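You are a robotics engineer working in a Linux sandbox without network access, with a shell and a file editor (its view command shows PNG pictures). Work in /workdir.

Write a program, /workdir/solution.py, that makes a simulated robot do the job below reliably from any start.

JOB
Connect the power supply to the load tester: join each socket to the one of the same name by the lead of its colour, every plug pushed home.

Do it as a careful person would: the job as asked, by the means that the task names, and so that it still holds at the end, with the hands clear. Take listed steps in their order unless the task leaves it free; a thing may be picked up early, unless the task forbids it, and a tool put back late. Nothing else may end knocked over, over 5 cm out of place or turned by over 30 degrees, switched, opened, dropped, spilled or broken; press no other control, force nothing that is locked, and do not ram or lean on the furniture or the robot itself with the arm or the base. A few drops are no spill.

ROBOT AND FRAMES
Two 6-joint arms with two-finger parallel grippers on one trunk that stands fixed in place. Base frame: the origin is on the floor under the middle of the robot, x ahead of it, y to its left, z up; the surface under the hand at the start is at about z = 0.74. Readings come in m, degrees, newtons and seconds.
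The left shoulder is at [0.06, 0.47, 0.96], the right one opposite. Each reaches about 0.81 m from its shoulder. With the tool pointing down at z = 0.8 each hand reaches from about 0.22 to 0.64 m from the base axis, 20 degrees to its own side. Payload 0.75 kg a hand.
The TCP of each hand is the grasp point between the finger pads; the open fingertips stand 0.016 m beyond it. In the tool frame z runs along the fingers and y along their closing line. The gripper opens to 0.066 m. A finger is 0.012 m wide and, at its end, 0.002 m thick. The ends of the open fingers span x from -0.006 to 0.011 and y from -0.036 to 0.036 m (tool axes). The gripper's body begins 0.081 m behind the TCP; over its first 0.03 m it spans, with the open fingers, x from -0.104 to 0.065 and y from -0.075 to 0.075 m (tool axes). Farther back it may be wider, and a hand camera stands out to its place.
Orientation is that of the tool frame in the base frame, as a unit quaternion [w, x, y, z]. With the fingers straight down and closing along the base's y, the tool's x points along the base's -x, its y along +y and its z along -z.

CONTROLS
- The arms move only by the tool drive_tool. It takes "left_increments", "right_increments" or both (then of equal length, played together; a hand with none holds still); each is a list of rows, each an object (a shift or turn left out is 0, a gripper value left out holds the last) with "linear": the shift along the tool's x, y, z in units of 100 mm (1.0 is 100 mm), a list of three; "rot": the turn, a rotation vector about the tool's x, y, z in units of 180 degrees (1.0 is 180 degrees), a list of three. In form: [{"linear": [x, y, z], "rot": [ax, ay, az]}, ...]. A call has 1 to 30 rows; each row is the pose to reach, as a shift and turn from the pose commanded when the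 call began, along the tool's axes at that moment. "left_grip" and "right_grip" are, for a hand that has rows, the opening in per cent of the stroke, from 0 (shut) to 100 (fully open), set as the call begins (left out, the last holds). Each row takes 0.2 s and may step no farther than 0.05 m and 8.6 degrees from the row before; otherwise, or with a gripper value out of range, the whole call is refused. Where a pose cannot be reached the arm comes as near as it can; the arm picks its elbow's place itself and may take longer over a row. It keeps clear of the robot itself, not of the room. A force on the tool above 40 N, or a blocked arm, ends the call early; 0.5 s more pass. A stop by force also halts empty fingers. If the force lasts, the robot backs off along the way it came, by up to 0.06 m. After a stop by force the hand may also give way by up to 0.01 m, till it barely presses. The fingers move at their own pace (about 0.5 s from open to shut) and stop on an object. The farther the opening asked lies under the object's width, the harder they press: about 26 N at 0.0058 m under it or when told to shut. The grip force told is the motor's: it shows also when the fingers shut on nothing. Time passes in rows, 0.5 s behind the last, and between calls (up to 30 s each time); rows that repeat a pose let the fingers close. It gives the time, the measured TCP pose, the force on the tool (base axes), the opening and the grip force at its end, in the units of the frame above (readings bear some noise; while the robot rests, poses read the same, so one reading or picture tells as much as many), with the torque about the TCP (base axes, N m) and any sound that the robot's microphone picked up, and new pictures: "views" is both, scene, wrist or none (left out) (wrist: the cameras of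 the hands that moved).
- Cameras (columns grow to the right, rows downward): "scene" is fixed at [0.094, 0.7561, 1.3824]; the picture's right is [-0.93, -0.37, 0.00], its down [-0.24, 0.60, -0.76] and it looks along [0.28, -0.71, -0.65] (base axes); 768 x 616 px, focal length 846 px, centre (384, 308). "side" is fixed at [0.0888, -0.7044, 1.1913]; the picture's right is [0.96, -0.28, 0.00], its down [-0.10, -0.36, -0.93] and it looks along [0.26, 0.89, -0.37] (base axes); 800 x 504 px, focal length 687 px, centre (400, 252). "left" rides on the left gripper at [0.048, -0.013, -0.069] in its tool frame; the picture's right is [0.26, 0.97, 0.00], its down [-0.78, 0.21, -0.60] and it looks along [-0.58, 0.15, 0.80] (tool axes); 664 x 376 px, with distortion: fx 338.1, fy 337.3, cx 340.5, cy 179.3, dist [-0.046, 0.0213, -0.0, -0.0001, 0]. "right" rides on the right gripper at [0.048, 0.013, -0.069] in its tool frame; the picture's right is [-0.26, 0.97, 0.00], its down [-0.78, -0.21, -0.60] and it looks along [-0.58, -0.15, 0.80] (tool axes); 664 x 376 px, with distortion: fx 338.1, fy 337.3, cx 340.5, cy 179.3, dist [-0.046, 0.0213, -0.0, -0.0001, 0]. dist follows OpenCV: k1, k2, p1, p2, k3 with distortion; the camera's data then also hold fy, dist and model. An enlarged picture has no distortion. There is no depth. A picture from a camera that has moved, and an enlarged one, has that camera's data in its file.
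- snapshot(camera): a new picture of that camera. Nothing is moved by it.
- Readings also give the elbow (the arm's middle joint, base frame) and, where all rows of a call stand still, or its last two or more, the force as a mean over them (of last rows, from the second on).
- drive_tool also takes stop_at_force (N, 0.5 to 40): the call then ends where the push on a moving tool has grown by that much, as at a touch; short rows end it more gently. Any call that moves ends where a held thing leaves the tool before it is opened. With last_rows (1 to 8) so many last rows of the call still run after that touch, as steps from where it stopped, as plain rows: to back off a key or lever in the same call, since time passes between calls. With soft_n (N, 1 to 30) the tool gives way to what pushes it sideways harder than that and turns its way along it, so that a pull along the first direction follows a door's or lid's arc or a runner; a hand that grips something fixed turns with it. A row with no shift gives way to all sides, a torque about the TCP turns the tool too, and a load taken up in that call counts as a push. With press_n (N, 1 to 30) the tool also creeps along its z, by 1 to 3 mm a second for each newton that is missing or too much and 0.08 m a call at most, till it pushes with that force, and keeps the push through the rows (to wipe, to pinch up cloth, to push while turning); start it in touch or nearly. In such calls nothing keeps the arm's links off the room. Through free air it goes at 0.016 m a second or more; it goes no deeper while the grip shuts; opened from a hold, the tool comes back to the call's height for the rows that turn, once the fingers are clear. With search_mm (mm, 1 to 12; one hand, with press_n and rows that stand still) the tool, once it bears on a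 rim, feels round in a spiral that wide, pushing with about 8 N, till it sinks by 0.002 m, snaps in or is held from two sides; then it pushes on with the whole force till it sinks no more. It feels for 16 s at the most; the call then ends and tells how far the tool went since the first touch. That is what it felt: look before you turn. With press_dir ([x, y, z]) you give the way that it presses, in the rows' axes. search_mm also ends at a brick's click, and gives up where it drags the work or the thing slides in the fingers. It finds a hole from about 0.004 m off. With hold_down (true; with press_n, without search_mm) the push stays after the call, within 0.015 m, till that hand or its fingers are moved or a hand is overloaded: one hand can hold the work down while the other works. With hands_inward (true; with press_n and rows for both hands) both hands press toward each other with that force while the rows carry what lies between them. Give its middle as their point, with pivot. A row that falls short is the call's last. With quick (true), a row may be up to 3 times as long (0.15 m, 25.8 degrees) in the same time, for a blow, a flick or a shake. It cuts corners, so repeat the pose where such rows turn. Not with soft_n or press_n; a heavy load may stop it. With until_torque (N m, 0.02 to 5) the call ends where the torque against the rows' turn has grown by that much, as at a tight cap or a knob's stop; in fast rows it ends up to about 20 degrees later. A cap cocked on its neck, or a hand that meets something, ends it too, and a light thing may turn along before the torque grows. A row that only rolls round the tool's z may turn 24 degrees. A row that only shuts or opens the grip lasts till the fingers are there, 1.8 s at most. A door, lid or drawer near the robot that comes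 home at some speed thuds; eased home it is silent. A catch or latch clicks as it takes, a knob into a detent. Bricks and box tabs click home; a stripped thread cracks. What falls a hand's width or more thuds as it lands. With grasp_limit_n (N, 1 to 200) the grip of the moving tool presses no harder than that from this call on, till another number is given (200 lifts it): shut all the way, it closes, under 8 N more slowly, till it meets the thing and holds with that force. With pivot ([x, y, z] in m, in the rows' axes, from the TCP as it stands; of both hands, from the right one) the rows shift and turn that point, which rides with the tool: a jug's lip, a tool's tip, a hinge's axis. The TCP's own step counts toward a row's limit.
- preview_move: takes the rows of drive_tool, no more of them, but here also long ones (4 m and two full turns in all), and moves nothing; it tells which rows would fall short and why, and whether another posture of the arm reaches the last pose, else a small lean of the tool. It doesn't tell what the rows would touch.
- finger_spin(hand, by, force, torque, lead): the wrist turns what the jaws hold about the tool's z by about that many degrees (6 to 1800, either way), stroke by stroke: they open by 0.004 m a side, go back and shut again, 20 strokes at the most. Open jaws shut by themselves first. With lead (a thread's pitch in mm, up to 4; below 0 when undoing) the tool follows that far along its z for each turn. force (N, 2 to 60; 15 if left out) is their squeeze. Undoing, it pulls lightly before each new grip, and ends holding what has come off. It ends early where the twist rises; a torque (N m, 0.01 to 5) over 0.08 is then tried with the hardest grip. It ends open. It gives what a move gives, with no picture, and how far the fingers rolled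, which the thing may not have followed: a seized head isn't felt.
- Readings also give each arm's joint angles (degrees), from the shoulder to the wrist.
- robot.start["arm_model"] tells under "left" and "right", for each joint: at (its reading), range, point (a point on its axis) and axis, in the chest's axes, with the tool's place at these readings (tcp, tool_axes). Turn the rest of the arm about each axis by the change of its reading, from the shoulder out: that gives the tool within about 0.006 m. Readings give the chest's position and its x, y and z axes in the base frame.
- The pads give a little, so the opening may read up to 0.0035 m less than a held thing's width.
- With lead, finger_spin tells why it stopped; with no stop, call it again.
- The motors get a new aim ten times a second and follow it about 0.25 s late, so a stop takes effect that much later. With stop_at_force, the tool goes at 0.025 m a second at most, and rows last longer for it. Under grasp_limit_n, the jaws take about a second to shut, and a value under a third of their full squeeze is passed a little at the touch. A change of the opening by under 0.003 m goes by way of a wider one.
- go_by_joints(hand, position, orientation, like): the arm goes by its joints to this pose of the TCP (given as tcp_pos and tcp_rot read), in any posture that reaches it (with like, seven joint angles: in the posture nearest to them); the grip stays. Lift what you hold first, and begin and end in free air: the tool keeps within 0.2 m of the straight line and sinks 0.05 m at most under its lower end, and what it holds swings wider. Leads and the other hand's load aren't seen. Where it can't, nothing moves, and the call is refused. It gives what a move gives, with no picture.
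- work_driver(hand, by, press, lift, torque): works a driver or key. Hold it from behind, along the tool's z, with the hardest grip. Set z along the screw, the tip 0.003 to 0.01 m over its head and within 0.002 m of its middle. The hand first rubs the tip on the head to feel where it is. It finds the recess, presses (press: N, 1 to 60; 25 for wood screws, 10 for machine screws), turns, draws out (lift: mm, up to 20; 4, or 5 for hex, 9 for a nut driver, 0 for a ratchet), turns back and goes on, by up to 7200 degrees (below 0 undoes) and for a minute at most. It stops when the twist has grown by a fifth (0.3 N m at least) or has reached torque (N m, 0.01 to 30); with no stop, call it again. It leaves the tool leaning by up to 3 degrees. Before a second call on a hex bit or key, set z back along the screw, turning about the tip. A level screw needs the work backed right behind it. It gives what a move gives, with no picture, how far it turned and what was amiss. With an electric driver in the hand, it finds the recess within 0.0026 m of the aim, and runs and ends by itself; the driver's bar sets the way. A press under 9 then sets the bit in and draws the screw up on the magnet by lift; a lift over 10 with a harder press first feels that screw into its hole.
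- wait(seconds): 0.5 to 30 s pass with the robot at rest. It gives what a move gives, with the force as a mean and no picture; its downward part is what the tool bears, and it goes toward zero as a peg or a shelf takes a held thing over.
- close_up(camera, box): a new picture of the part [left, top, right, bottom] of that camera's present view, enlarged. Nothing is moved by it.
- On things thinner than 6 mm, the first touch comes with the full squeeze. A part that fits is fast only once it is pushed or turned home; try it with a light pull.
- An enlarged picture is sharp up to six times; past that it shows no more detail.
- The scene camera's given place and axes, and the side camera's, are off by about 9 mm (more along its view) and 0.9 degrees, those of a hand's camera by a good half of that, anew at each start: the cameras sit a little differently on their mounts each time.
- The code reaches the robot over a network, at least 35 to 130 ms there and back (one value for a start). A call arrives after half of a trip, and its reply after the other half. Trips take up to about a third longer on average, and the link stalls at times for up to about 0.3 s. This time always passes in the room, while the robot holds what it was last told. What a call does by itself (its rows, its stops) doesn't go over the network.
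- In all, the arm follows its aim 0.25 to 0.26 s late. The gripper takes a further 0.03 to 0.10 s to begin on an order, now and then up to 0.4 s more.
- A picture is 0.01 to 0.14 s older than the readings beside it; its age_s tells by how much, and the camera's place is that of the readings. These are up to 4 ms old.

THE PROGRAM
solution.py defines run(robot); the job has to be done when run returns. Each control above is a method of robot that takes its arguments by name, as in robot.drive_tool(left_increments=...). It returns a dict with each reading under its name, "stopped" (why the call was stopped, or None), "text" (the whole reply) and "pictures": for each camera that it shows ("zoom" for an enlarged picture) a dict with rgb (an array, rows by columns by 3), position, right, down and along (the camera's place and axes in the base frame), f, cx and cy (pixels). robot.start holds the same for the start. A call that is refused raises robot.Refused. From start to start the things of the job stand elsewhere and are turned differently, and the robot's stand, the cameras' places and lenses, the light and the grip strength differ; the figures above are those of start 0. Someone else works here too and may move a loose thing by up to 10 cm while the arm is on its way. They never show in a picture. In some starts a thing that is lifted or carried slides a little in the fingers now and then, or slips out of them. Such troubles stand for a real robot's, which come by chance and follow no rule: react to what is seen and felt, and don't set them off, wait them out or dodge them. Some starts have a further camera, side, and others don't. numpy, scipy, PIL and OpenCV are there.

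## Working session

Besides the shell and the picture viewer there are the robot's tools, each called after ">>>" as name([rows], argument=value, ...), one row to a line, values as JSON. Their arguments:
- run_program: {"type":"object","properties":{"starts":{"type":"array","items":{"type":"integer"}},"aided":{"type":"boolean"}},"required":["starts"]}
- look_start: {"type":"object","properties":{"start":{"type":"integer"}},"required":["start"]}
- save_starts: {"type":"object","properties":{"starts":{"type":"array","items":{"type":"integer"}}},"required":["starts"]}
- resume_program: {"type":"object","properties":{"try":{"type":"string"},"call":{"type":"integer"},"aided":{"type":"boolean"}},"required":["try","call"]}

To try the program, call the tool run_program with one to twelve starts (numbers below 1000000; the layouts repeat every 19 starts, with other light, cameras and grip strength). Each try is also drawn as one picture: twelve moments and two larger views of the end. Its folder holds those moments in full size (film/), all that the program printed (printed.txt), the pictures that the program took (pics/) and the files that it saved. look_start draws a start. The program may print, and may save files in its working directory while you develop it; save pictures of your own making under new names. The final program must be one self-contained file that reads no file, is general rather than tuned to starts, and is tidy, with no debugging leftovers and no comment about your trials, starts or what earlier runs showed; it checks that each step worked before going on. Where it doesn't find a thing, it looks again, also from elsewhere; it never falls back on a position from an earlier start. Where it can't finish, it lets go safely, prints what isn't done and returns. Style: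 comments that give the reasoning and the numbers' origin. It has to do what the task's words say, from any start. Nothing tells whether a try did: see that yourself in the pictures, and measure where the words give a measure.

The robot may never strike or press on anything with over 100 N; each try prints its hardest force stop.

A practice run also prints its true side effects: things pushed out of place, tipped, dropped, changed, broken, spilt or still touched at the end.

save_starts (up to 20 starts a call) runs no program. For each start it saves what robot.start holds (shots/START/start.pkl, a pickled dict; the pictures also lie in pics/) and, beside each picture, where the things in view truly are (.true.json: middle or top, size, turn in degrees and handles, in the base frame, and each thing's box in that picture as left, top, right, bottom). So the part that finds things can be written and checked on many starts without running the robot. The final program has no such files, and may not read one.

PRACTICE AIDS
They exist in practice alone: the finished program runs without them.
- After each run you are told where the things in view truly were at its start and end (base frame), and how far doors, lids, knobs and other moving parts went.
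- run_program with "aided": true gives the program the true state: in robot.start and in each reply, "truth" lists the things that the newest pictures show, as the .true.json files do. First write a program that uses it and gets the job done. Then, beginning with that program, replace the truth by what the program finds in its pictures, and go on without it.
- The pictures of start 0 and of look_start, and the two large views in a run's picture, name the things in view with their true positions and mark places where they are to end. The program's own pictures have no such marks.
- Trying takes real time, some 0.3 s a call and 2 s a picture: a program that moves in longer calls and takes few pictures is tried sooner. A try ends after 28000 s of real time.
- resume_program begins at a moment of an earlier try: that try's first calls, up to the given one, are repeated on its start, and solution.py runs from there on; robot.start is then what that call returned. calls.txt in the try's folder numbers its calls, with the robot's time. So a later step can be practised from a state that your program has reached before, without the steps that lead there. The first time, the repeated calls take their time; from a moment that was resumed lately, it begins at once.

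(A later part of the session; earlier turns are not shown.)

```bash
cd /workdir; cat dev/p5.py dev/p6.py
```

```text
# ---------------------------------------------------------------- the leads

ARC = np.linspace(0, CABLE, 81)  # a cable is kept as points 5 mm apart


def spaced(line):
    """A line's points, spread evenly, as many as a cable has."""
    arc = np.r_[0, np.cumsum(norm(np.diff(line, axis=0)))]
    return np.stack([np.interp(ARC / CABLE * arc[-1], arc, values) for values in line.T], 1)


def bent(plugs):
    """The springy cable between two plugs, as the cubic curve that has its length. From a
    socket it stands out into the air and droops by about 12 mm."""
    t = np.linspace(0, 1, 41)[:, None]
    blend = np.hstack([(1 - t) ** 3, 3 * t * (1 - t) ** 2, 3 * t ** 2 * (1 - t), t ** 3])
    curves = [blend @ [place(T, (-TAIL - far, 0, 0)) for T, far in zip(np.repeat(plugs, 2, 0), (0, handle, handle, 0))]
              for handle in np.arange(0.1, 0.3, 0.01)]
    cable = spaced(min(curves, key=lambda curve: abs(norm(np.diff(curve, axis=0)).sum() - CABLE)))
    cable[:, 2] = np.maximum(cable[:, 2] - 12 * MM * np.sin(np.pi * ARC / CABLE), TABLE + RADIUS)
    return cable


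def straight(x, y, z=LYING, slack=0.0):
    """The plugs' poses of a lead that lies along the bench with its middle at this place."""
    half = (CABLE - slack) / 2 + TAIL
    return [pose((x, y + side * half, z), turned(side * np.pi / 2)) for side in (1, -1)]


def lifted(plugs, height, slack):
    """The plugs raised, and drawn back towards each other so that the cable doesn't pull."""
    return [shifted(T, height * UP) @ pose((-slack / 2, 0, 0)) for T in plugs]


class Lead:
    """A lead as it lies or would lie. End 0 goes to the supply and end 1 to the tester.
    `found` tells which plugs were seen, rather than guessed from the cable, and `blur` how far
    off a shape may be that was only foreseen."""

    def __init__(self, colour, plugs, cable=None, found=(True, True), blur=0.0):
        self.colour, self.plugs, self.found, self.blur = colour, plugs, found, blur
        self.cable = bent(plugs) if cable is None else cable
        half = WIDTH[colour] / 2 - 3
        top = np.array([(x, y, 3.5) for x in np.linspace(-15, 19.5, 7)
                        for y in np.linspace(-half, half, 2 + int(half / 3))]) * MM
        # Balls as thick as the cable, which together make up the lead's upper side.
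        self.beads = np.concatenate([self.cable] + [place(T, top) for T in plugs])
        self.tree = cKDTree(self.beads[:, :2])

    def crossings(self, other):
        """The beads that lie over or under another lead. Side by side they are 6 mm apart."""
        near = 4 * MM + self.blur + other.blur
        return np.flatnonzero(other.tree.query(self.beads[:, :2], distance_upper_bound=near)[0] < near)

    def inside(self, point):
        """How deep a point lies in this lead's loop, once plugged in; below 0 outside."""
        loop = np.r_[[place(self.plugs[0], (NOSE, 0, 0))], self.cable[::4], [place(self.plugs[1], (NOSE, 0, 0))]]
        return cv2.pointPolygonTest(np.float32(loop[:, :2] / MM), tuple(point[:2] / MM), True) * MM


class Chart:
    """The table from above, each cell taken from the view that shows it largest."""
    CELL = 2 * MM

    def __init__(self, views, corner, size):
        self.corner = np.array(corner)
        cells = self.corner + np.moveaxis(np.indices(np.int32(np.array(size) / self.CELL)), 0, -1) * self.CELL
        points = np.insert(cells, 2, TABLE + 1.5 * RADIUS, -1)
        best, self.rgb = np.zeros(cells.shape[:2]), np.zeros(points.shape, np.float32)
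        for view in views:
            X = place(inverse(view.arm.camera(view)), points)
            worth = view.shows(X) / norm(X) ** 2
            self.rgb[worth > best] = sample(view.rgb, view.project(X))[worth > best]
            best = np.maximum(best, worth)
        self.scores = colour_scores(self.rgb)
        # A cell that no view shows speaks a little for any cable.
        self.scores[best == 0] = 0.3

    def at(self, layer, points):
        return ndimage.map_coordinates(layer, np.moveaxis((points - self.corner) / self.CELL, -1, 0), order=1)

    def follow(self, colour, plug, other=None):
        """Trace the cable from a plug, keeping the 200 best tracks at each centimetre. Its
        stiffness bridges what is hidden. `other` is the plug where it has to end, if known."""
        layer = cv2.GaussianBlur(self.scores[..., COLOURS.index(colour)], (0, 0), 1.0)
        turns = np.array([0, 2, -2, 5, -5, 9, -9, 15, -15]) * DEG
        tracks = np.array([[place(plug, (-TAIL, y * MM, 0))[:2]] for y in (-2, 0, 2)])
        ways, worth = np.full(3, heading(plug) + np.pi), np.zeros(3)
        for left in np.arange(CABLE - 0.01, -1e-6, -0.01):
            ways = (ways[:, None] + turns).ravel()
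            tracks = np.repeat(tracks, len(turns), 0)
            ahead = tracks[:, -1] + 0.01 * np.c_[np.cos(ways), np.sin(ways)]
            worth = (worth[:, None] - (turns / (15 * DEG)) ** 2).ravel() + self.at(layer, ahead)
            rank = worth.copy()
            if other is not None:
                rank -= np.maximum(norm(ahead - place(other, (-TAIL, 0, 0))[:2]) - left - 0.008, 0) / 0.005
            order = np.argsort(-rank)
            distinct = np.unique(np.c_[ahead / (1.5 * MM), ways / (2 * DEG)].round()[order], axis=0, return_index=True)[1]
            keep = order[np.sort(distinct)[:200]]
            tracks, ways, worth = np.concatenate([tracks, ahead[:, None]], 1)[keep], ways[keep], worth[keep]
        track = tracks[0]
        if other is not None:
            track = track + np.linspace(0, 1, len(track))[:, None] ** 4 * (place(other, (-TAIL, 0, 0))[:2] - track[-1])
        return np.insert(spaced(track), 2, TABLE + RADIUS, 1)

    def lead(self, colour, plugs, end=None):
        """The Lead to one or two plugs. `end` tells which the first one is; else it goes by
        their places, as the supply stands on the left."""
        cable = self.follow(colour, *plugs)
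        found = [True, len(plugs) == 2]
        if not found[1]:
            way = unit(cable[-1] - cable[-5])
            plugs = [*plugs, pose((*(cable[-1] + TAIL * way)[:2], LYING), turned(np.arctan2(way[1], way[0])))]
        way = 1 - 2 * int(plugs[0][1, 3] < plugs[1][1, 3] if end is None else end)
        return Lead(colour, plugs[::way], cable[::way], found[::way])

    def hidden(self, lead, other):
        """How much of a cable's width is missing where it crosses another lead, 0 to 1."""
        across = np.cross(unit(np.gradient(lead.cable, axis=0)), UP)[:, None, :2] * np.arange(-8, 9)[:, None] * MM
        width = self.at(self.scores[..., COLOURS.index(lead.colour)], lead.cable[:, None, :2] + across).sum(1)
        near = other.tree.query(lead.cable[:, :2])[0] < 9 * MM
        return 1 - width[near].min() / max(np.median(width), 1) if near.any() else 0.3

    def piled(self, leads):
        """The leads in the order, from the bottom up, that agrees best with their crossings."""
        under = {(a, b): self.hidden(a, b) - self.hidden(b, a)
                 for a, b in itertools.permutations(leads, 2) if len(a.crossings(b))}
        return max(itertools.permutations(leads),
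                   key=lambda pile: sum(under.get(pair, 0) for pair in itertools.combinations(pile, 2)))


# ---------------------------------------------------------------- taking hold
# Costs count in units of the bother of moving one lead aside.

HOPELESS = 10.0
# The robot's own deck, as far as its check against itself lets a hand come to it.
DECK_X, DECK_Z = 0.177, 0.834
PLAY_ROOM = 9 * MM  # by which the fingers open wider than what they close on


def stances(leans, rolls, reversals=(0,)):
    """Ways to set the hand on a lead as (cost, lean, orientation), the most natural first."""
    ways = [(0.08 * ((lean - 22) / 14) ** 2 + 0.012 * abs(roll) + 0.15 * reverse, lean * DEG,
             turned(reverse * np.pi, 0, roll * DEG) @ tool_axes(lean * DEG))
            for lean, roll, reverse in itertools.product(leans, rolls, reversals)]
    return sorted(ways, key=lambda way: way[0])


# To plug in, the fingers' front must clear the panel and the rear camera the table.
TO_PLUG = stances((12, 18, 24, 30, 35), (0, -6, 6))
TO_SHIFT = stances((-12, 0, 12, 24, 35), (0, -6, 6), (0, 1))
ON_CABLE = stances((-12, 6, 22), (0, -12, 12, -24, 24, -35, 35), (0, 1))


class Station:
    """A place to hold a lead. T is where the fingertips go, with x towards the nearer plug's
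    nose; `plug` is that plug's pose from there, with the cable between them straight."""

    def __init__(self, lead, end, T, plug, width, cost):
        self.colour, self.end, self.T, self.plug = lead.colour, end, T, pose(np.array(plug) * MM)
        self.width, self.on_plug, self.cost = width, width > 2 * RADIUS, cost

    @functools.lru_cache(None)
    def crowding(self, other):
        """The cost of another lead's nearness. The fingers thicken upwards by 0.42 mm a mm."""
        beads = place(inverse(self.T), other.beads)
        over = beads[:, 2] + RADIUS
        out = np.abs(beads[:, :2]) - (6 * MM, (self.width + PLAY_ROOM) / 2 + 2.6 * MM)
        beside = norm(np.maximum(out, 0)) + np.minimum(out.max(1), 0) - RADIUS - 0.42 * np.maximum(over, 0)
        room = np.where(over > -1.5 * MM, beside, 1.0).min() - other.blur
        return 2.5 * np.clip((2 * MM - room) / (7 * MM), 0, 1) ** 2


@functools.lru_cache(None)
def stations(lead, end):
    """Low on the plug's rear half, which alone is firm enough to plug in; high on it, above
    any cable alongside; and on the cable, with the tips right down at the table."""
    found = [Station(lead, end, lead.plugs[end] @ pose((-2 * MM, 0, up * MM)), (2, 0, -up), WIDTH[lead.colour] * MM,
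                     cost if lead.found[end] else HOPELESS) for up, cost in ((-2, 0.0), (1.6, 0.4))]
    cable = lead.cable[::1 - 2 * end]
    for k in range(3, 24, 4):
        way = cable[k - 2] - cable[k + 2]
        T = pose((*cable[k, :2], TABLE), turned(np.arctan2(way[1], way[0])))
        found.append(Station(lead, end, T, ((TAIL + ARC[k]) / MM, 0, 6.5), 2 * RADIUS, 0.1 + 3 * ARC[k]))
    return found


class Hold:
    """One arm's way of holding one end of a lead."""

    def __init__(self, arm, station, lean, R):
        self.arm, self.station, self.colour, self.end = arm, station, station.colour, station.end
        self.T, self.hand = station.T, pose(-R @ TIP, R)
        # Closing on a plug takes the roll out: it lies flat against the fingers.
        if station.on_plug:
            R = turned(heading(pose(rotation=R)) + np.pi) @ tool_axes(lean)
        self.grip = inverse(pose(-R @ TIP, R)) @ station.plug  # the plug's pose in the tool frame
        self.opening = station.width + PLAY_ROOM

    def backed(self, distance):
        """The tool's pose, drawn back along the fingers from the grasp."""
        return self.T @ self.hand @ pose((0, 0, -distance))

    def carrying(self, plug):
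        """The tool's pose that has the plug at this pose."""
        return plug @ inverse(self.grip)

    @property
    def plug(self):
        return self.arm.tool @ self.grip


def cramp(arm, bench, T, opening):
    """The cost of a tool pose for being near a joint's end, a box or the robot's deck."""
    q = arm.joints_for(T)
    margin = -1 if q is None else arm.chain.margin(q)
    if margin < 1 * DEG:
        return HOPELESS
    points = hand_points(round(opening, 3))
    room = min(bench.room(place(T, points)), (place(T, points)[:, 2] - TABLE).min() + 14 * MM)
    for tool in (T, arm.chain.forward(q)):
        X = place(tool, points)
        room = min(room, np.maximum(X[:, 0] - DECK_X, X[:, 2] - DECK_Z).min() + 2 * MM)
    if room < 1 * MM:
        return HOPELESS
    return 0.4 * max(1 - margin / (9 * DEG), 0) + max(1 - room / (8 * MM), 0) ** 2


def cheapest(options):
    return min(options, key=lambda option: option[0])


# ---------------------------------------------------------------- the plan

# A plug in the supply's upper row bars the fingers from the two sockets below it.
AFTER = {'orange': (), 'blue': (), 'red': (), 'yellow': ('orange', 'blue'), 'green': ('blue', 'red')}


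class Planner:
    """Chooses the next lead to plug in, or to lay aside so that the others can be. A pile is a
    tuple of loose Leads from the bottom up; loops are the Leads that are plugged in."""

    def __init__(self, arms, bench):
        self.arms, self.bench = arms, bench
        self.loops = {colour: Lead(colour, [bench.home(colour, end) for end in (0, 1)], blur=4 * MM) for colour in COLOURS}
        self.misses = []                     # (colour, place) of each hold that has failed
        self.shifts = collections.Counter()  # how often each lead has been laid aside

    @functools.lru_cache(None)
    def hold_at(self, arm, station, firm=False, goal=None):
        """The cheapest (cost, Hold) at a station that also lets the arm bring the plug to where
        the Lead `goal` has it. A firm one will do for plugging in."""
        best = np.inf, None
        for cost, lean, R in TO_PLUG if firm else TO_SHIFT if station.on_plug else ON_CABLE:
            if cost >= best[0]:
                break
            hold = Hold(arm, station, lean, R)
            for T in [hold.backed(0), hold.backed(0.04)] + ([hold.carrying(goal.plugs[station.end])] if goal else []):
                if cost < min(best[0], HOPELESS):
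                    cost += cramp(arm, self.bench, T, hold.opening)
            best = cheapest([best, (cost, hold)])
        return best

    def snag(self, station, others):
        """A station's own cost, and what other leads and earlier misses add to it."""
        misses = sum(colour == station.colour and norm(point - station.T[:3, 3]) < 8 * MM for colour, point in self.misses)
        return station.cost + 0.7 * misses + sum(station.crowding(other) for other in others)

    @functools.lru_cache(None)
    def plugger(self, colour, end):
        """The arm that plugs this end in: its own side's, unless the socket is too far for it."""
        loop = self.loops[colour]
        return min(self.arms, key=lambda arm: 0.7 * (arm is not self.arms[end])
                   + self.hold_at(arm, stations(loop, end)[0], True, loop)[0])

    def firm_hold(self, lead, end, others=()):
        """The (cost, Hold) for plugging an end in, by the arm that has to do so."""
        station = stations(lead, end)[0]
        cost, hold = self.hold_at(self.plugger(lead.colour, end), station, True, self.loops[lead.colour])
        return cost + self.snag(station, others), hold

    def loose_hold(self, lead, end, arm, others=(), goal=None):
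        """The cheapest (cost, Hold) that will do to move an end."""
        best = np.inf, None
        for snag, station in sorted(((self.snag(s, others), s) for s in stations(lead, end)), key=lambda item: item[0]):
            if snag < best[0]:
                cost, hold = self.hold_at(arm, station, False, goal)
                best = cheapest([best, (snag + cost, hold)])
        return best

    @functools.lru_cache(None)
    def landings(self, colour, end):
        """Where a loose end can be laid while the other is plugged in, as (cost, Lead). The springy
        cable stays put only in the shape that a push on its tip alone would give it, Euler's
        elastica, and only if that bends by about a right angle."""
        root, side, length, found = self.bench.home(colour, 1 - end), 1 - 2 * end, CABLE + TAIL, []
        for bend in np.arange(85, 116, 5) * DEG:
            m = np.sin(bend / 2) ** 2
            tip = place(root, (-TAIL - length * (2 * ellipe(m) / ellipk(m) - 1), side * length * 2 * np.sqrt(m) / ellipk(m), 0))
            lead = Lead(colour, [pose((*tip[:2], LYING), turned(side * (np.pi - bend))), root][::side], blur=6 * MM)
            cost = self.firm_hold(lead, end)[0] + min(self.loose_hold(lead, end, self.arms[end])[0], 2.0)
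            found.append((cost + 0.2 * ((bend / DEG - 100) / 15) ** 2, lead))
        return found

    def landing(self, colour, end, others):
        """The (cost, Lead) of the landing that other leads hamper least."""
        return cheapest((cost + sum(self.hamper(lead, end, other) for other in others), lead)
                        for cost, lead in self.landings(colour, end))

    @functools.lru_cache(None)
    def hamper(self, lead, end, other):
        """The cost of laying a plug beside or on another lead. It may stray by a centimetre."""
        gap = other.tree.query(place(lead.plugs[end], [(x, 0, 0) for x in (-TAIL, 0, NOSE)])[:, :2])[0].min()
        return np.clip((WIDTH[lead.colour] / 2 * MM + 22 * MM - gap) / (15 * MM), 0, 1) * 0.8

    @functools.lru_cache(None)
    def hindrance(self, lead, other):
        """What another lead adds to the cost of taking one up: by lying on it (if it does), and
        as a loop that rings a plug in or has to be got clear of."""
        crosses = len(lead.crossings(other)) > 0
        if other is not self.loops[other.colour]:
            return 2.0 * crosses, 0.0
        ringed = sum(np.clip(other.inside(T[:3, 3]) / 0.015 + 1, 0, 1) for T in lead.plugs)
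        return 0.0, 3.0 * ringed + 0.1 * crosses

    def burden(self, k, pile, loops):
        return (sum(self.hindrance(pile[k], other)[0] for other in pile[k + 1:])
                + sum(self.hindrance(pile[k], loop)[1] for loop in loops))

    def plug_cost(self, k, pile, loops):
        lead, others, cost = pile[k], pile[:k] + pile[k + 1:] + loops, self.burden(k, pile, loops)
        for end, arm in enumerate(self.arms):
            if self.plugger(lead.colour, end) is arm:
                cost += self.firm_hold(lead, end, others)[0]
            else:
                cost += self.loose_hold(lead, end, arm, others)[0] + self.landing(lead.colour, end, others)[0]
        return cost

    def shift_cost(self, k, pile, loops):
        """If one end can't be had, the lead is dragged by the other."""
        lead, others = pile[k], pile[:k] + pile[k + 1:] + loops
        costs = sorted(self.loose_hold(lead, end, arm, others)[0] for end, arm in enumerate(self.arms))
        return 1 + 0.5 * self.shifts[lead.colour] + costs[0] + min(costs[1], 3.0) + 0.7 * self.burden(k, pile, loops)

    @functools.lru_cache(None)
    def spots(self, colour):
        """Straight lanes to lay a lead in, as far as they suit it. The table ends about 5 cm
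        beyond the tester, so no plug is laid farther than 3 cm beyond it."""
        corner = self.bench.boxes['tester'][1, 3] - BOXES['tester'][1] / 2 * MM
        leads = [Lead(colour, straight(x, corner + beyond + CABLE / 2 + TAIL), blur=3 * MM)
                 for x in np.arange(DECK_X + 0.07, self.bench.wall - 0.06, 0.012) for beyond in (-0.025, 0.005, 0.035, 0.07)]
        cost = {lead: self.plug_cost(0, (lead,), tuple(self.loops[c] for c in AFTER[colour])) for lead in leads}
        return [lead for lead in leads if cost[lead] < min(cost.values()) + 0.7]

    def uneven(self, spot, others):
        """Laid down, a lead should lie flat, with room for the fingers to let go."""
        return sum(0.3 * sum(stations(spot, end)[0].crowding(other) for end in (0, 1))
                   + 0.1 * any(self.hindrance(spot, other)) for other in others)

    def pluggings(self, pile, loops):
        """Each lead that may be plugged in now, as (cost, lead, the pile and loops then)."""
        plugged = {loop.colour for loop in loops}
        for k, lead in enumerate(pile):
            if plugged.issuperset(AFTER[lead.colour]):
                more = tuple(self.loops[c] for c in COLOURS if c in plugged or c == lead.colour)
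                yield self.plug_cost(k, pile, loops), lead, (pile[:k] + pile[k + 1:], more)

    def next_step(self, pile, loops):
        """The first step of the cheapest plan found, as (lead, the spot to lay it in or None to
        plug it in). The five most promising plans are kept at each length."""
        pluggings = functools.lru_cache(None)(lambda state: list(self.pluggings(*state)))

        def outlook(state, caps):
            """The least cost of plugging all in as they lie, none counting more than its cap."""
            return min((min(cost, caps.get(lead, np.inf)) + outlook(after, caps) for cost, lead, after in pluggings(state)), default=0)

        def shift_costs(pile, loops):
            return {lead: self.shift_cost(k, pile, loops) for k, lead in enumerate(pile) if not lead.blur}

        def hope(state):
            return outlook(state, {lead: cost + 0.4 for lead, cost in shift_costs(*state).items()})

        def steps(pile, loops):
            for cost, lead, after in pluggings((pile, loops)):
                yield cost, (lead, None), after
            caps = {lead: cost + 0.4 for lead, cost in shift_costs(pile, loops).items()}
            for lead, cap in caps.items():
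                rest = tuple(other for other in pile if other is not lead)
                shifts = [(cap - 0.4 + self.uneven(spot, rest + loops), (lead, spot), (rest + (spot,), loops))
                          for spot in self.spots(lead.colour)]
                yield from heapq.nsmallest(2, shifts, key=lambda step: step[0] + outlook(step[2], caps))

        beam, best = [(0.0, 0.0, (), (pile, loops))], (np.inf, (None,))
        while beam:
            grown = {}
            for _, spent, plan, state in beam:
                if not pluggings(state):
                    best = cheapest([best, (spent, plan + (None,))])
                    continue
                for cost, step, after in steps(*state):
                    node = spent + cost + hope(after), spent + cost, plan + (step,), after
                    grown[after] = cheapest([node, grown.get(after, node)])
            beam = heapq.nsmallest(5, (node for node in grown.values() if node[0] < best[0]), key=lambda node: node[0])
        self.last = best  # dev
        return best[1][0]
```

```bash
cd /workdir; cat dev/p7.py
```

```text
# ---------------------------------------------------------------- looking

class Eyes:
    """What the hands' cameras find out. The fixed cameras are too far off to be of use."""

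    def __init__(self, rig, bench):
        self.rig, self.bench, self.arms = rig, bench, rig.arms

    def look_at(self, targets, R, distance, opening=STROKE):
        """Take a picture of each arm's target, with the tool turned as R has it for that arm.
        The target shows just beyond the fingertips. What is out of reach is left out."""
        goals = {}
        for arm, target in targets.items():
            eye = arm.mount[:3, 3]
            sight = eye + unit(np.array([9, 0, 25]) * MM - eye) * distance
            goals[arm] = arm.nearest(pose(target - R[arm] @ sight, R[arm]))
        goals = {arm: T for arm, T in goals.items() if arm.margin(T) > -0.5 * DEG}
        return list(self.rig.travel(goals, dict.fromkeys(goals, opening), look=goals).values()) if goals else []

    def face(self, aside, yaw, lean, roll, distance):
        """Each arm looks at its own side's panel."""
        targets = {arm: place(self.bench.boxes[box], (0, aside, 0.035)) for arm, box in zip(self.arms, BOXES)}
        return self.look_at(targets, dict.fromkeys(targets, turned(yaw * DEG, 0, roll * DEG) @ tool_axes(lean * DEG)), distance)

    def calibrate(self):
        """Find the boxes, and learn the arms' errors by seeing them from several sides."""
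        rig, bench = self.rig, self.bench
        for arm in self.arms:
            rig.sync(arm)
        first = rig.rest(self.arms, 3, dict.fromkeys(self.arms, STROKE), look=self.arms)
        for arm in self.arms:
            bench.fit_fingers(arm, [first[arm]])
        views, bench.sightings = [], []

        def search(new):
            for view in new:
                views.append(view)
                bench.search(view)

        # Sweep along the far half of what the arms reach, till both boxes have shown.
        for aside in (0, 0.09, -0.09, 0.18, -0.18):
            targets = {arm: (0.49, y + aside, TABLE + 0.03) for arm, y in zip(self.arms, (0.2, -0.07))}
            search(self.look_at(targets, dict.fromkeys(targets, tool_axes(28 * DEG)), 0.28))
            if len(bench.boxes) == 2:
                break
        else:
            raise Setback('the supply and the tester are not both in sight')
        # Seeing the other arm's box too ties the two arms' frames together.
        for stance in ((0, 0, 15, 0, 0.22), (0.13, 30, 24, 0, 0.26), (0, 28, 22, 8, 0.22), (0, 25, 36, -10, 0.19),
                       (0, -5, 30, 0, 0.19), (0, -25, 36, 10, 0.21), (-0.12, -28, 20, -8, 0.25)):
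            search(self.face(*stance))
        for arm in self.arms:
            bench.fit_fingers(arm, [first[arm]] + [view for view in views if view.arm is arm])
        bench.adjust()
        print('sightings', collections.Counter((arm.hand, box) for arm, _, box, _ in bench.sightings), file=LOG)  # dev
        # With the errors roughly known, panels that were only partly in view count as well.
        bench.sightings = []
        for view, box in itertools.product(views, BOXES):
            bench.sight(view, box, (5, 3, 1.5, 0.7))
        bench.adjust()
        print('sightings', collections.Counter((arm.hand, box) for arm, _, box, _ in bench.sightings), np.sort(bench.misfits)[-4:], file=LOG)  # dev
        print('boxes', *(np.r_[T[:3, 3] / MM, heading(T) / DEG] for T in bench.boxes.values()), file=LOG)  # dev

    def screen(self, view, margin=1.0):
        """Mask the fingers, the boxes and the plugs that are home. Gives the camera's pose."""
        camera = view.arm.camera(view)
        view.screens = view.fingers(margin) + self.bench.cases(camera) + self.bench.seated(camera, 1.5 * margin)
        return camera

    def plugs_in(self, view, colour, near=None):
        """The loose plugs in a view as (worth, pose); with `near`, only those about that pose."""
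        camera, found = self.screen(view), []

        def wanted(point):
            return 0.1 < point[0] < 0.7 and (near is None or norm(point - near[:3, 3]) < 0.04)

        for fit in find_plugs(view, camera, colour, TABLE, wanted):
            whole = len(Plug(colour).edges(inverse(fit.T)[:3, 3]).points)
            print('  plug', view.arm.hand, colour, (camera @ fit.T)[:3, 3] / MM, round(fit.likeness, 2), fit.found, fit.expected, whole, file=LOG)  # dev
            if fit.likeness > 0.55 and fit.share > 0.5 and fit.found > 0.4 * whole:
                found.append((fit.likeness + fit.found / whole - norm(fit.T[:3, 3]), camera @ fit.T))
        return found

    def overview(self, aside):
        """Three pictures a hand. Between them they leave nothing hidden behind the fingers."""
        views, sides = [], dict(zip(self.arms, (1, -1)))
        for depth, apart, lean, yaw, opening in ((0.28, 0.16, -18, -15, STROKE), (0.24, 0.24, -18, 0, STROKE), (0.24, 0.2, 0, -15, 0)):
            targets = {arm: (self.bench.wall - depth, self.bench.middle + aside + side * apart, TABLE) for arm, side in sides.items()}
            views += self.look_at(targets, {arm: turned(side * yaw * DEG) @ tool_axes(lean * DEG) for arm, side in sides.items()},
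                                  0.31, opening)
        return views

    def survey(self):
        """Look the table over. Gives the leads that aren't fully plugged in, from the bottom up."""
        bench, views = self.bench, []
        sighted = {colour: [] for colour in COLOURS if bench.open_ends(colour)}

        def search(new):
            views.extend(new)
            for view, colour in itertools.product(new, sighted):
                sighted[colour] += self.plugs_in(view, colour)

        def loose(colour):
            """The clearest plugs that one cable can join."""
            plugs = [bench.home(colour, end) for end in (0, 1) if (colour, end) in bench.plugged]
            for _, T in sorted(sighted[colour], key=lambda item: -item[0]):
                if len(plugs) < 2 and all(0.025 < norm(T[:3, 3] - other[:3, 3]) < CABLE + 0.07 for other in plugs):
                    plugs.append(T)
            return plugs

        def pile():
            for view in views:
                self.screen(view, 2.0)
            chart, leads = Chart(views, (0.14, bench.middle - 0.45), (0.46, 0.9)), []
            for colour in filter(loose, sighted):
                ends, plugs = bench.open_ends(colour), loose(colour)
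                if len(ends) == 2:
                    leads.append(chart.lead(colour, plugs))
                else:
                    leads.append(chart.lead(colour, plugs[::-1], ends[0] if len(plugs) == 2 else 1 - ends[0]))
            self.chart = chart  # dev
            return chart.piled(leads)

        for aside in (0, 0.08, -0.08):
            search(self.overview(aside))
            if all(map(loose, sighted)):
                break
        leads = pile()
        unseen = [(self.arms[end], lead.plugs[end]) for lead in leads for end in (0, 1) if not lead.found[end]]
        for arm, T in unseen:
            self.rig.travel({other: bench.aside(other) for other in self.arms if other is not arm})
            search(self.look_at({arm: T[:3, 3]}, {arm: tool_axes(-12 * DEG)}, 0.22))
        return pile() if unseen else leads

    def refit(self, view, hold):
        """Move a Hold to where its plug or cable shows now. Tells whether it does show."""
        station, before = hold.station, hold.T
        if station.on_plug:
            found = self.plugs_in(view, hold.colour, hold.T)
            if found:
                hold.T = max(found, key=lambda item: item[0])[1] @ inverse(station.plug)
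            print('refit', view.arm.hand, len(found), step_to(before, hold.T) / U, file=LOG)  # dev
            return bool(found)
        along, across = np.arange(-24, 25, 2) * MM, np.arange(-25, 25.1, 0.5) * MM
        grid = np.stack(np.meshgrid(along, across, [1.5 * RADIUS], indexing='ij'), -1)[:, :, 0]
        X = place(inverse(self.screen(view)) @ hold.T, grid)
        tint = colour_scores(sample(view.rgb, view.project(X)))[..., COLOURS.index(hold.colour)] * view.shows(X)
        whole = np.abs(tint.sum(1) * 0.5 * MM - 2.2 * RADIUS) < RADIUS
        if whole.sum() >= 8:
            slope, offset = np.polyfit(along[whole], tint[whole] @ across / tint[whole].sum(1), 1)
            hold.T = hold.T @ pose((0, offset, 0), turned(np.arctan(slope)))
        print('refit cable', view.arm.hand, whole.sum(), np.median(tint.sum(1)) / 2, step_to(before, hold.T) / U, file=LOG)  # dev
        return whole.sum() >= 8

    def see_grip(self, view, hold):
        """Measure how a held plug sits. It can only slide and tip between the fingers; if it
        isn't where it was, it has done so, and the search is widened."""
        arm, plug = view.arm, Plug(hold.colour)
        view.screens, prior, best = view.fingers(0.0), inverse(arm.mount) @ hold.grip, None
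        for wide in (1, 3):
            spread = np.diag([2 * MM * wide, 0.3 * MM, 1.5 * MM * wide, 0.7 * DEG, 3 * DEG * wide, 0.7 * DEG]) ** 2
            fit = fit_edges(view, plug, prior, prior, spread, (8, 5, 3, 1.5, 0.8, 0.5)[-3 - wide:])
            best = fit if best is None or fit.found > 1.2 * best.found else best
            if best.share > 0.7:
                break
        print('held', arm.hand, best.found, best.expected, step_to(prior, best.T) / U, 'tip', place(inverse(arm.mount @ best.T), TIP) / MM, 'lean', round(np.arctan2(*(arm.mount @ best.T)[[2, 0], 0] * (1, -1)) / DEG, 1), file=LOG)  # dev
        SHOWN.append((view, [best]))  # dev
        if best.share > 0.45:
            hold.grip = arm.mount @ best.T
        view.screens = view.fingers(1.0) + [(part, inverse(best.T), 0.6) for part in plug.parts]

    def see_socket(self, view, hold):
        """The held plug's socket, as this picture shows it beside that plug."""
        self.see_grip(view, hold)
        view.screens += self.bench.seated(view.arm.camera(view), 1.2)
        box = list(BOXES)[hold.end]
        panel, fit = self.bench.sight(view, box)
        print('socket', fit.found, fit.expected, step_to(self.bench.boxes[box], panel) / U, file=LOG)  # dev
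        SHOWN[-1][1].append(fit)  # dev
        return panel @ pose(socket_at(box, hold.colour))

    def inspect(self):
        """How far each plug that should be home stands out of its socket; None where no picture
        shows it there."""
        bench, seen = self.bench, collections.defaultdict(list)
        for yaw in (18, -18):
            for view in self.face(0, yaw, 22, 0, 0.23):
                camera, end = view.arm.camera(view), self.arms.index(view.arm)
                box = list(BOXES)[end]
                view.screens = view.fingers(1.0) + bench.seated(camera, 1.2)
                panel, fit = bench.sight(view, box)
                SHOWN.append((view, [fit]))  # dev
                camera = bench.boxes[box] @ inverse(panel) @ camera
                for plug in (plug for plug in bench.plugged if plug[1] == end):
                    view.screens = view.fingers(1.0) + bench.cases(camera) + bench.seated(camera, 1.0, bench.plugged - {plug})
                    home = inverse(camera) @ bench.home(*plug)
                    fit = fit_edges(view, Plug(plug[0]), home, home, spread_of((4, 0.4, 0.4), 1), (5, 3, 1.5, 0.7))
                    SHOWN[-1][1].append(fit)  # dev
                    print('inspect', plug, fit.found, fit.expected, step_to(home, fit.T) / U, file=LOG)  # dev
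                    if fit.share > 0.3 and fit.found > 10:
                        seen[plug].append((fit.found, -step_to(home, fit.T)[0]))
        return {plug: max(seen[plug])[1] if seen[plug] else None for plug in bench.plugged}


# ---------------------------------------------------------------- handling

# A held plug meets its socket best when aimed 2 mm high and 0.4 mm to the arm's own side, as the
# wrist gives way at the touch. The socket's chamfer takes about 1.5 mm; after a miss the aim
# goes round by that much.
AIMS = np.array([(0, 0), (0, 1), (1, 0.5), (-1, 0.5), (0, -1.2), (1.5, 1.5), (-1.5, -0.5)]) + (0.4, 2.0)
# Sideways pushes, in N, that rock a plug past the edges it catches on.
ROCKING = 2.5 * np.array([(1, 0), (1, 1), (-1, 1), (-1, -1), (1, -1), (0, 0)])


class Hands:
    """Taking up, carrying, laying down and plugging in."""

    def __init__(self, rig, bench, eyes):
        self.rig, self.bench, self.eyes = rig, bench, eyes

    @property
    def holds(self):
        return [arm.hold for arm in self.rig.arms if arm.hold]

    def check(self):
        """Each hand has to read the width of what it holds, less what the pads give."""
        for hold in self.holds:
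            if not -4.5 * MM < hold.arm.opening - hold.station.width < 1.5 * MM:
                raise Setback(f'the {hold.arm.hand} hand has no proper hold on the {hold.colour} lead')

    def take(self, holds):
        """Grasp a lead. Two looks on the way down make up for the arms' errors, and show
        whether it has been moved meanwhile."""
        rig, arms = self.rig, [hold.arm for hold in holds]

        def backed(distance):
            return {hold.arm: hold.backed(distance) for hold in holds}

        # Wide fingers hide less of the plug, but there isn't always room for them.
        wide = {hold.arm: max(opening for opening in hold.opening + np.array([0, 7, 14]) * MM if opening == hold.opening
                              or cramp(hold.arm, self.bench, hold.backed(0.018), opening) < HOPELESS) for hold in holds}
        views = rig.travel({**{arm: self.bench.aside(arm) for arm in rig.arms}, **backed(0.045)}, wide, look=arms)
        far = [self.eyes.refit(views[hold.arm], hold) for hold in holds]
        views = rig.drive(backed(0.018), 12, 1, look=arms)
        near = [self.eyes.refit(views[hold.arm], hold) for hold in holds]
        if not np.logical_or(far, near).all():
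            raise Setback(f'the {holds[0].colour} lead is not where it was')
        rig.drive(backed(0.015), 6, 1, {hold.arm: hold.opening for hold in holds})
        rig.settle(backed(0.015), 1.5)
        on_plugs = {hold.arm: hold.backed(0) for hold in holds if hold.station.on_plug}
        rig.drive(backed(0), 5, 1, touching=len(on_plugs) < len(holds))
        rig.settle(on_plugs, 1.2)
        for hold in holds:
            print('down', hold.arm.hand, step_to(hold.backed(0), hold.arm.tool) / U, place(hold.arm.tool, TIP) / MM, hold.arm.force, file=LOG)  # dev
            hold.arm.hold = hold
        rig.rest(arms, 3, dict.fromkeys(arms, 0))
        for hold in holds:
            # The fingers centre the plug and square it up; the rest is as it lay.
            step = step_to(hold.grip, inverse(hold.arm.tool) @ hold.T @ hold.station.plug)
            hold.grip = stepped(hold.grip, step * (1, 0, 1, 0, 1, 0))
            print('shut', hold.arm.hand, round(hold.arm.opening / MM, 1), step / U, file=LOG)  # dev
        self.check()

    def carry(self, *legs, pace=20, touching=False, look=()):
        """Take the held plugs through the legs, each a pose for either end of the lead."""
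        routes = {hold.arm: [hold.carrying(leg[hold.end]) for leg in legs] for hold in self.holds}
        views = self.rig.drive(routes, pace, 1, look=look, touching=touching)
        self.check()
        return views

    def plugs(self):
        """Where the held plugs are; an end that isn't held is given the other's pose."""
        return [self.holds[0].plug, self.holds[-1].plug]

    def let_go(self, holds, room=0.0):
        """Open, and draw the fingers back the way they came."""
        arms = [hold.arm for hold in holds]
        self.rig.rest(arms, 3, {hold.arm: max(hold.opening, hold.arm.opening + 5 * MM) + room for hold in holds})
        for arm in arms:
            arm.hold = None
        self.rig.drive({arm: arm.tool @ pose((0, 0, -0.045)) for arm in arms}, 12)

    def lay_down(self, spot):
        """Lower the lead, from above that spot, and let go."""
        self.carry(lifted(spot.plugs, 0.012, 4 * MM), pace=12)
        self.carry(lifted(spot.plugs, 0, 2 * MM), pace=4, touching=True)
        self.let_go(self.holds, 4 * MM)

    def plug_in(self, hold):
        """Steer a plug by sight to just before its socket, then push till its latch snaps."""
        rig, arm, side = self.rig, hold.arm, 1 - 2 * self.rig.arms.index(hold.arm)
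        socket = self.bench.home(hold.colour, hold.end) @ pose((HOME, 0, 0))

        def at(*point):
            """The tool's pose that has the plug's nose at this point of the socket, in mm."""
            return hold.carrying(socket @ pose(np.array(point) * MM - (NOSE, 0, 0)))

        def nose():
            return place(inverse(socket) @ hold.plug, (NOSE, 0, 0)) / MM

        def push(points, forces):
            rig.send({arm: arm.commands([at(*point) for point in points], np.array(forces, float) @ socket[:3, :3].T)})
            print('push', np.array(forces[-1]), nose(), arm.force, rig.snapped, file=LOG)  # dev
            self.check()

        def press(y, z):
            """Touch, and push harder step by step as long as the plug goes in. Its nose reads
            below 0.3 mm on the rim and above 5 mm at the latch. Gives the last force."""
            push([(x, y, z) for x in (-0.5, 0, 0.3, 0.5, 0.5)], [(force, 0, 0) for force in (0, 1.5, 4, 7, 7)])
            depths, force = [nose()[0]], 7
            while not rig.snapped and force < 31:
                force += 2
                push([nose() + (1.2 if depths[-1] < 1 else 2.5, 0, 0)] * len(ROCKING), [(force, *way) for way in ROCKING])
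                depths.append(nose()[0])
                if depths[-1] < 0.3 or len(depths) > 3 and depths[-1] < min(4, depths[-3] + 0.3):
                    break
            return force

        for y, z in AIMS * (side, 1):
            for gap in (18, 8):
                socket = self.eyes.see_socket(rig.drive({arm: at(-gap, y, z)}, 5, 1, look=[arm])[arm], hold)
                print('nose', nose(), file=LOG)  # dev
                self.check()
                if cramp(arm, self.bench, hold.carrying(self.bench.home(hold.colour, hold.end)), hold.station.width) >= HOPELESS:
                    raise Setback(f'the {hold.colour} plug has slid in the fingers')
            for gap in (4.5, 1.8):
                rig.drive({arm: at(-gap, y, z)}, 2, 1)
            print('try', hold.colour, hold.end, y, z, nose(), file=LOG)  # dev
            rig.snapped = False
            force = press(y, z)
            if rig.snapped:
                self.bench.plugged.add((hold.colour, hold.end))
            # Ease off first: the sprung arm would jump once it is free.
            push([nose()] * 5, [(force * share, 0, 0) for share in (0.7, 0.4, 0.2, 0, 0)])
            if rig.snapped:
                socket = self.eyes.see_socket(rig.views([arm])[arm], hold); print('HOME', hold.colour, hold.end, arm.hand, force, nose(), file=LOG)  # dev
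                return self.let_go([hold])
            push([nose() - (back, 0, 0) for back in (1, 2.5, 4)], [(-1, 0, 0)] * 3)
            rig.drive({arm: at(-14, y, z)}, 4, touching=True)
        raise Setback(f'the {hold.colour} plug does not go in')
```

```bash
cd /workdir; cat dev/p8.py dev/rec.py; ls runs | tail -20; df -h . | tail -1
```

```text
# ---------------------------------------------------------------- the job

CARRY = 0.06  # the height for moving a lead over the others: its middle sags by up to 4 cm
SLACK = 8 * MM


class Job:
    """Looks, plans and does one step at a time. A setback only leads to the next look."""

    def __init__(self, robot):
        self.rig = Rig(robot)
        self.arms, self.bench = self.rig.arms, Bench(self.rig.arms)
        self.eyes = Eyes(self.rig, self.bench)
        self.hands = Hands(self.rig, self.bench, self.eyes)
        self.planner = None
        self.lead, self.others, self.loops = None, (), ()  # the lead in hand, all the rest, and those plugged in

    def step(self):
        """Do the next thing. Tells whether the job is done."""
        bench = self.bench
        if not self.planner:
            self.eyes.calibrate()
            self.planner = Planner(self.arms, bench)
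        if not any(map(bench.open_ends, COLOURS)):
            return self.verify()
        pile = self.eyes.survey()
        self.loops = tuple(self.planner.loops[colour] for colour in COLOURS if not bench.open_ends(colour))
        note_survey(self, pile)  # dev
        begun = [lead for lead in pile if len(bench.open_ends(lead.colour)) == 1]
        step = (begun[0], None) if begun else self.planner.next_step(pile, self.loops)
        if not step:
            raise Setback('a lead is nowhere to be seen')
        self.lead, spot = step
        self.others = tuple(lead for lead in pile if lead is not self.lead) + self.loops
        note_plan(self, begun, spot)  # dev
        if begun:
            self.complete(*bench.open_ends(self.lead.colour))
        elif spot:
            self.shift(spot)
        else:
            self.connect()
        return False

    def take(self, options):
        """Take the lead by these (cost, Hold) and lift it. From under a loop it has first to
        come away from the panels, where the plugs leave only 2 cm beneath them."""
        holds = [hold for _, hold in options]
        print('TAKE', *[(h.arm.hand, round(float(c), 2), 'plug' if h.station.on_plug else 'cable', h.station.plug[:3, 3] / MM, Rotation.from_matrix(h.hand[:3, :3] @ tool_axes(0).T).as_euler('ZXY', True)) for c, h in options], file=LOG)  # dev
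        if max(cost for cost, _ in options) >= HOPELESS:
            raise Setback(f'there is no way to take hold of the {self.lead.colour} lead')
        # Noted as misses beforehand, since any step from here on may fail.
        self.planner.misses += [(hold.colour, hold.T[:3, 3]) for hold in holds]
        self.hands.take(holds)
        plugs = self.hands.plugs()
        self.hands.carry(lifted(plugs, 0.025, SLACK * 0.7), pace=8)
        limit = self.bench.wall - 0.08 if self.crossed() else np.inf
        self.hands.carry([shifted(T, (min(limit - T[0, 3], 0), 0, 0)) for T in lifted(plugs, CARRY, SLACK)], pace=12)
        del self.planner.misses[-len(holds):]

    def crossed(self):
        """The loops that the lead runs under."""
        return [loop for loop in self.loops if len(self.lead.crossings(loop)) and len(self.bench.open_ends(self.lead.colour)) == 2]

    def shift(self, spot):
        """Lay the lead in another lane; with one hand, if the other can't get at its end."""
        options = [self.planner.loose_hold(self.lead, end, arm, self.others, spot) for end, arm in enumerate(self.arms)]
        self.planner.shifts[self.lead.colour] += 1
        self.take([option for option in options if option[0] < 3.0] or [cheapest(options)])
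        self.hands.carry(lifted(spot.plugs, CARRY, SLACK))
        self.hands.lay_down(spot)

    def present(self, landing=None):
        """Bring the held plugs, high over the loops, before their sockets; or one over its landing."""
        colour, over, there = self.lead.colour, [], []
        for end, arm in enumerate(self.arms):
            laid = landing and self.planner.plugger(colour, end) is not arm
            T = landing.plugs[end] if laid else self.bench.home(colour, end, 0.035)
            over.append(shifted(T, (TABLE + OVER - T[2, 3]) * UP))
            there.append(shifted(T, CARRY * UP) if laid else self.bench.home(colour, end, 0.022))
        up = [shifted(T, (TABLE + OVER - T[2, 3]) * UP) for T in lifted(self.hands.plugs(), 0, SLACK / 2)]
        self.hands.carry(up, over)
        self.hands.carry(there, pace=15)

    def connect(self):
        """Take both ends and plug them in, one after the other. Where the tester's socket is too
        far for the right arm, that lays its end down within the left arm's reach."""
        planner, lead, landing, options = self.planner, self.lead, None, []
        for end, arm in enumerate(self.arms):
            if planner.plugger(lead.colour, end) is arm:
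                options.append(planner.firm_hold(lead, end, self.others))
            else:
                landing = planner.landing(lead.colour, end, self.others)[1]
                options.append(planner.loose_hold(lead, end, arm, self.others, landing))
        self.take(options)
        if self.crossed():
            apex = min(loop.cable[:, 0].min() for loop in self.crossed())
            middle = np.mean([T[1, 3] for T in self.hands.plugs()])
            self.hands.carry(straight(apex - 0.025, middle, LYING + CARRY, SLACK))
        self.present(landing)
        for hold in self.hands.holds:
            if planner.plugger(lead.colour, hold.end) is hold.arm:
                self.hands.plug_in(hold)
        if landing:
            self.hands.lay_down(landing)

    def complete(self, end):
        """Plug in the second end of a lead, or first lay it where that can be done."""
        planner, lead = self.planner, self.lead
        firm = planner.firm_hold(lead, end, self.others)
        cost, landing = planner.landing(lead.colour, end, self.others)
        loose = cheapest(planner.loose_hold(lead, end, arm, self.others, landing) for arm in self.arms)
        if firm[0] < 1 + cost + loose[0]:
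            self.take([firm])
            self.present()
            self.hands.plug_in(firm[1])
        else:
            self.take([loose])
            self.hands.carry(lifted(landing.plugs, CARRY, 0))
            self.hands.lay_down(landing)

    def verify(self):
        """Look at all ten plugs. One that has come out is looked for again."""
        gaps = self.eyes.inspect()
        print('GAPS', {plug: gap and round(gap / MM, 1) for plug, gap in sorted(gaps.items())}, file=LOG)  # dev
        return True

    def refuge(self):
        """The nearest good place to lay down the lead in hand."""
        planner, colour = self.planner, self.lead.colour
        ends = self.bench.open_ends(colour)
        spots = planner.spots(colour) + [self.lead] if len(ends) == 2 else [lead for _, lead in planner.landings(colour, *ends)]
        return min(spots, key=lambda spot: planner.uneven(spot, self.others) + sum(
            cramp(hold.arm, self.bench, hold.carrying(spot.plugs[hold.end]), hold.opening)
            + 8 * norm(hold.plug[:3, 3] - spot.plugs[hold.end][:3, 3]) for hold in self.hands.holds))

    def unload(self):
        """Put down what the hands still hold."""
        hands = self.hands
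        for hold in hands.holds:
            # A plug that has slid may still hang in the fingers by its boot or cable.
            hold.station = copy.copy(hold.station)
            hold.station.width = hold.arm.opening
        loose = [hold for hold in hands.holds if hold.arm.opening < 1.5 * MM or hold.plug[2, 3] < LYING + 8 * MM
                 or (hold.colour, hold.end) in self.bench.plugged]
        if loose:
            hands.let_go(loose)
        if not hands.holds:
            return
        spot, plugs = self.refuge(), hands.plugs()
        if any(norm((hold.plug - spot.plugs[hold.end])[:2, 3]) > 0.02 for hold in hands.holds):
            # Straight back first, in case a nose is in its socket.
            back = [T @ pose((-0.02 * (T[0, 0] > 0.8), 0, 0)) for T in plugs]
            hands.carry(back, pace=4, touching=True)
            hands.carry([shifted(T, max(LYING + CARRY - T[2, 3], 0) * UP) for T in back], lifted(spot.plugs, CARRY, SLACK))
        hands.lay_down(spot)

    def recover(self):
        """Get the hands free. The robot may report a slip a move late, hence the repeats."""
        for _ in range(3):
            try:
                return self.unload()
            except Setback as setback:
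                print(f'While letting go: {setback}.')
        for hold in self.hands.holds:
            with contextlib.suppress(Setback):
                self.rig.drive({hold.arm: shifted(hold.arm.tool, (LYING + 0.01 - hold.plug[2, 3]) * UP)}, 8, touching=True)
            with contextlib.suppress(Setback):
                self.hands.let_go([hold])


def run(robot):
    job = Job(robot)
    if 'RESUME' in globals(): job = restore(RESUME, robot)  # dev
    # Five leads, a few laid aside and a few handed over take a dozen steps; the rest is for setbacks.
    for count in range(STEPS):
        try:
            checkpoint(job)  # dev
            if job.step():
                break
        except Setback as setback:
            print('SETBACK', setback, file=LOG); note_setback(job)  # dev
            print(f'Setback: {setback}.')
            job.recover()
    with contextlib.suppress(Setback):
        job.rig.travel({arm: job.bench.aside(arm) if job.planner else arm.raised(arm.tool) for arm in job.arms})
    missing = [f'{colour} at the {list(BOXES)[end]}' for colour in COLOURS for end in job.bench.open_ends(colour)]
    print('Not plugged in: ' + ', '.join(missing) if missing else 'All ten plugs are home.')
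    note_end(job)  # dev


import io, pickle, traceback, time, os
LOG = io.StringIO()
SHOWN = collections.deque(maxlen=None if 'REPLAY' in globals() else 2)
U = np.r_[[MM] * 3, [DEG] * 3]
np.set_printoptions(precision=1, suppress=True, linewidth=220)
STORY = []


class Recorder:
    def __init__(self, robot):
        self.robot, self.start, self.Refused = robot, robot.start, robot.Refused
        self.calls = [('start', {}, self.slim(robot.start))]
        self.waited, self.t0 = 0.0, time.time()
        self.truth = None

    def slim(self, reply):
        out = dict(reply)
        out['pictures'] = {k: {a: b for a, b in p.items() if a != 'rgb'} for k, p in (reply.get('pictures') or {}).items()}
        return out

    def __getattr__(self, name):
        def call(**kw):
            t = time.time()
            try:
                reply = getattr(self.robot, name)(**kw)
            except self.Refused as e:
                self.calls.append((name, pickle.loads(pickle.dumps(kw)), str(e)))
                print(f'#{len(self.calls) - 1} {name} REFUSED {e}'[:300], file=LOG)
                raise
            t = time.time() - t
            self.waited += t
            self.calls.append((name, pickle.loads(pickle.dumps(kw)), self.slim(reply)))
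            extra = [f'{k}: {v}'[:200] for k, v in reply.items() if isinstance(v, str) and k != 'text' and not k.startswith('stopped in')]
            print(f"#{len(self.calls) - 1} t={reply.get('time_s')} {name[:5]}", *([list(reply['pictures'])] if reply.get('pictures') else []), *extra, file=LOG)
            return reply
        return call


class _Saver(pickle.Pickler):
    def persistent_id(self, obj):
        if isinstance(obj, type) and globals().get(obj.__name__) is obj and obj.__module__ == __name__:
            return obj.__name__
        if isinstance(obj, Recorder):
            return '*robot'


def checkpoint(job, tag=''):
    if 'REPLAY' not in globals():
        job.eyes.chart = None
        with open(f'cp_{len(job.rig.robot.calls) - 1:03d}{tag}.pkl', 'wb') as f:
            _Saver(f).dump(job)
        open('log.txt', 'w').write(LOG.getvalue())


def restore(path, robot):
    class Loader(pickle.Unpickler):
        def persistent_load(self, name):
            return robot if name == '*robot' else globals()[name]
    return Loader(open(path, 'rb')).load()


def note_survey(job, pile):
    job.pile = pile
    for lead in pile:
        print('LEAD', lead.colour, lead.found, *(np.r_[T[:3, 3] / MM, Rotation.from_matrix(T[:3, :3]).as_euler('ZYX', True)] for T in lead.plugs), file=LOG)


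def note_plan(job, begun, spot):
    n, ch = len(job.rig.robot.calls) - 1, job.eyes.chart
    word = job.lead.colour[0] + ('+' if begun else '>' if spot else '')
    STORY.append(f'{word}@{n}')
    cost, plan = (0, ()) if begun else job.planner.last
    print('PLAN', word, round(float(cost), 2), [s[0].colour[0] + ('>' if s[1] else '') for s in plan if s], spot and spot.plugs[0][:2, 3] / MM, file=LOG)
    if 'REPLAY' in globals():
        return
    im = cv2.resize(np.uint8(ch.rgb)[::-1, ::-1, ::-1], None, fx=1.3, fy=1.3); h, w = im.shape[:2]
    px = lambda p: np.int32(np.c_[w - ((p[:, 1] - ch.corner[1]) / ch.CELL + 0.5) * 1.3, h - ((p[:, 0] - ch.corner[0]) / ch.CELL + 0.5) * 1.3] * 8)
    for l in job.pile:
        cv2.polylines(im, [px(l.cable)], False, (255, 255, 255), 1, cv2.LINE_AA, 3)
        for T, f in zip(l.plugs, l.found):
            cv2.polylines(im, [px(place(T, np.array([(-13, -1, 0), (22, -1, 0), (22, 1, 0), (-13, 1, 0)]) * MM * (1, WIDTH[l.colour] / 2, 1)))], True, (255, 255, 0) if f else (255, 0, 255), 1, cv2.LINE_AA, 3)
    if spot: cv2.polylines(im, [px(spot.cable)], False, (255, 0, 255), 1, cv2.LINE_AA, 3)
    cv2.putText(im, f'#{n} {word}', (5, 18), 0, 0.6, (0, 255, 255), 2)
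    cv2.imwrite(f'chart_{n:03d}.jpg', im)


def note_setback(job):
    STORY.append(f'!{len(job.rig.robot.calls) - 1}')


def note_end(job):
    print(' '.join(STORY), 't', job.rig.reply['time_s'])


STEPS = 22
_run = run


def run(robot):
    rec = Recorder(robot)
    try:
        _run(rec)
    except Exception:
        print(' '.join(STORY), traceback.format_exc()[-1200:])
    finally:
        print(f'real {time.time() - rec.t0:.0f}s, in calls {rec.waited:.0f}s, calls {len(rec.calls)}', file=LOG)
        if 'REPLAY' not in globals():
            pickle.dump(rec.calls, open('calls.pkl', 'wb'))
            open('log.txt', 'w').write(LOG.getvalue())
011_start0
011_start1
011_start6
011_start9
012_start5
013_start1
013_start12
013_start4
013_start7
013_start8
013_start9
014_start1
014_start10
014_start12
014_start2
014_start6
014_start9
015_start1
015_start10
015_start9
/dev/vda        252G  2.5G   79G   4% /
```

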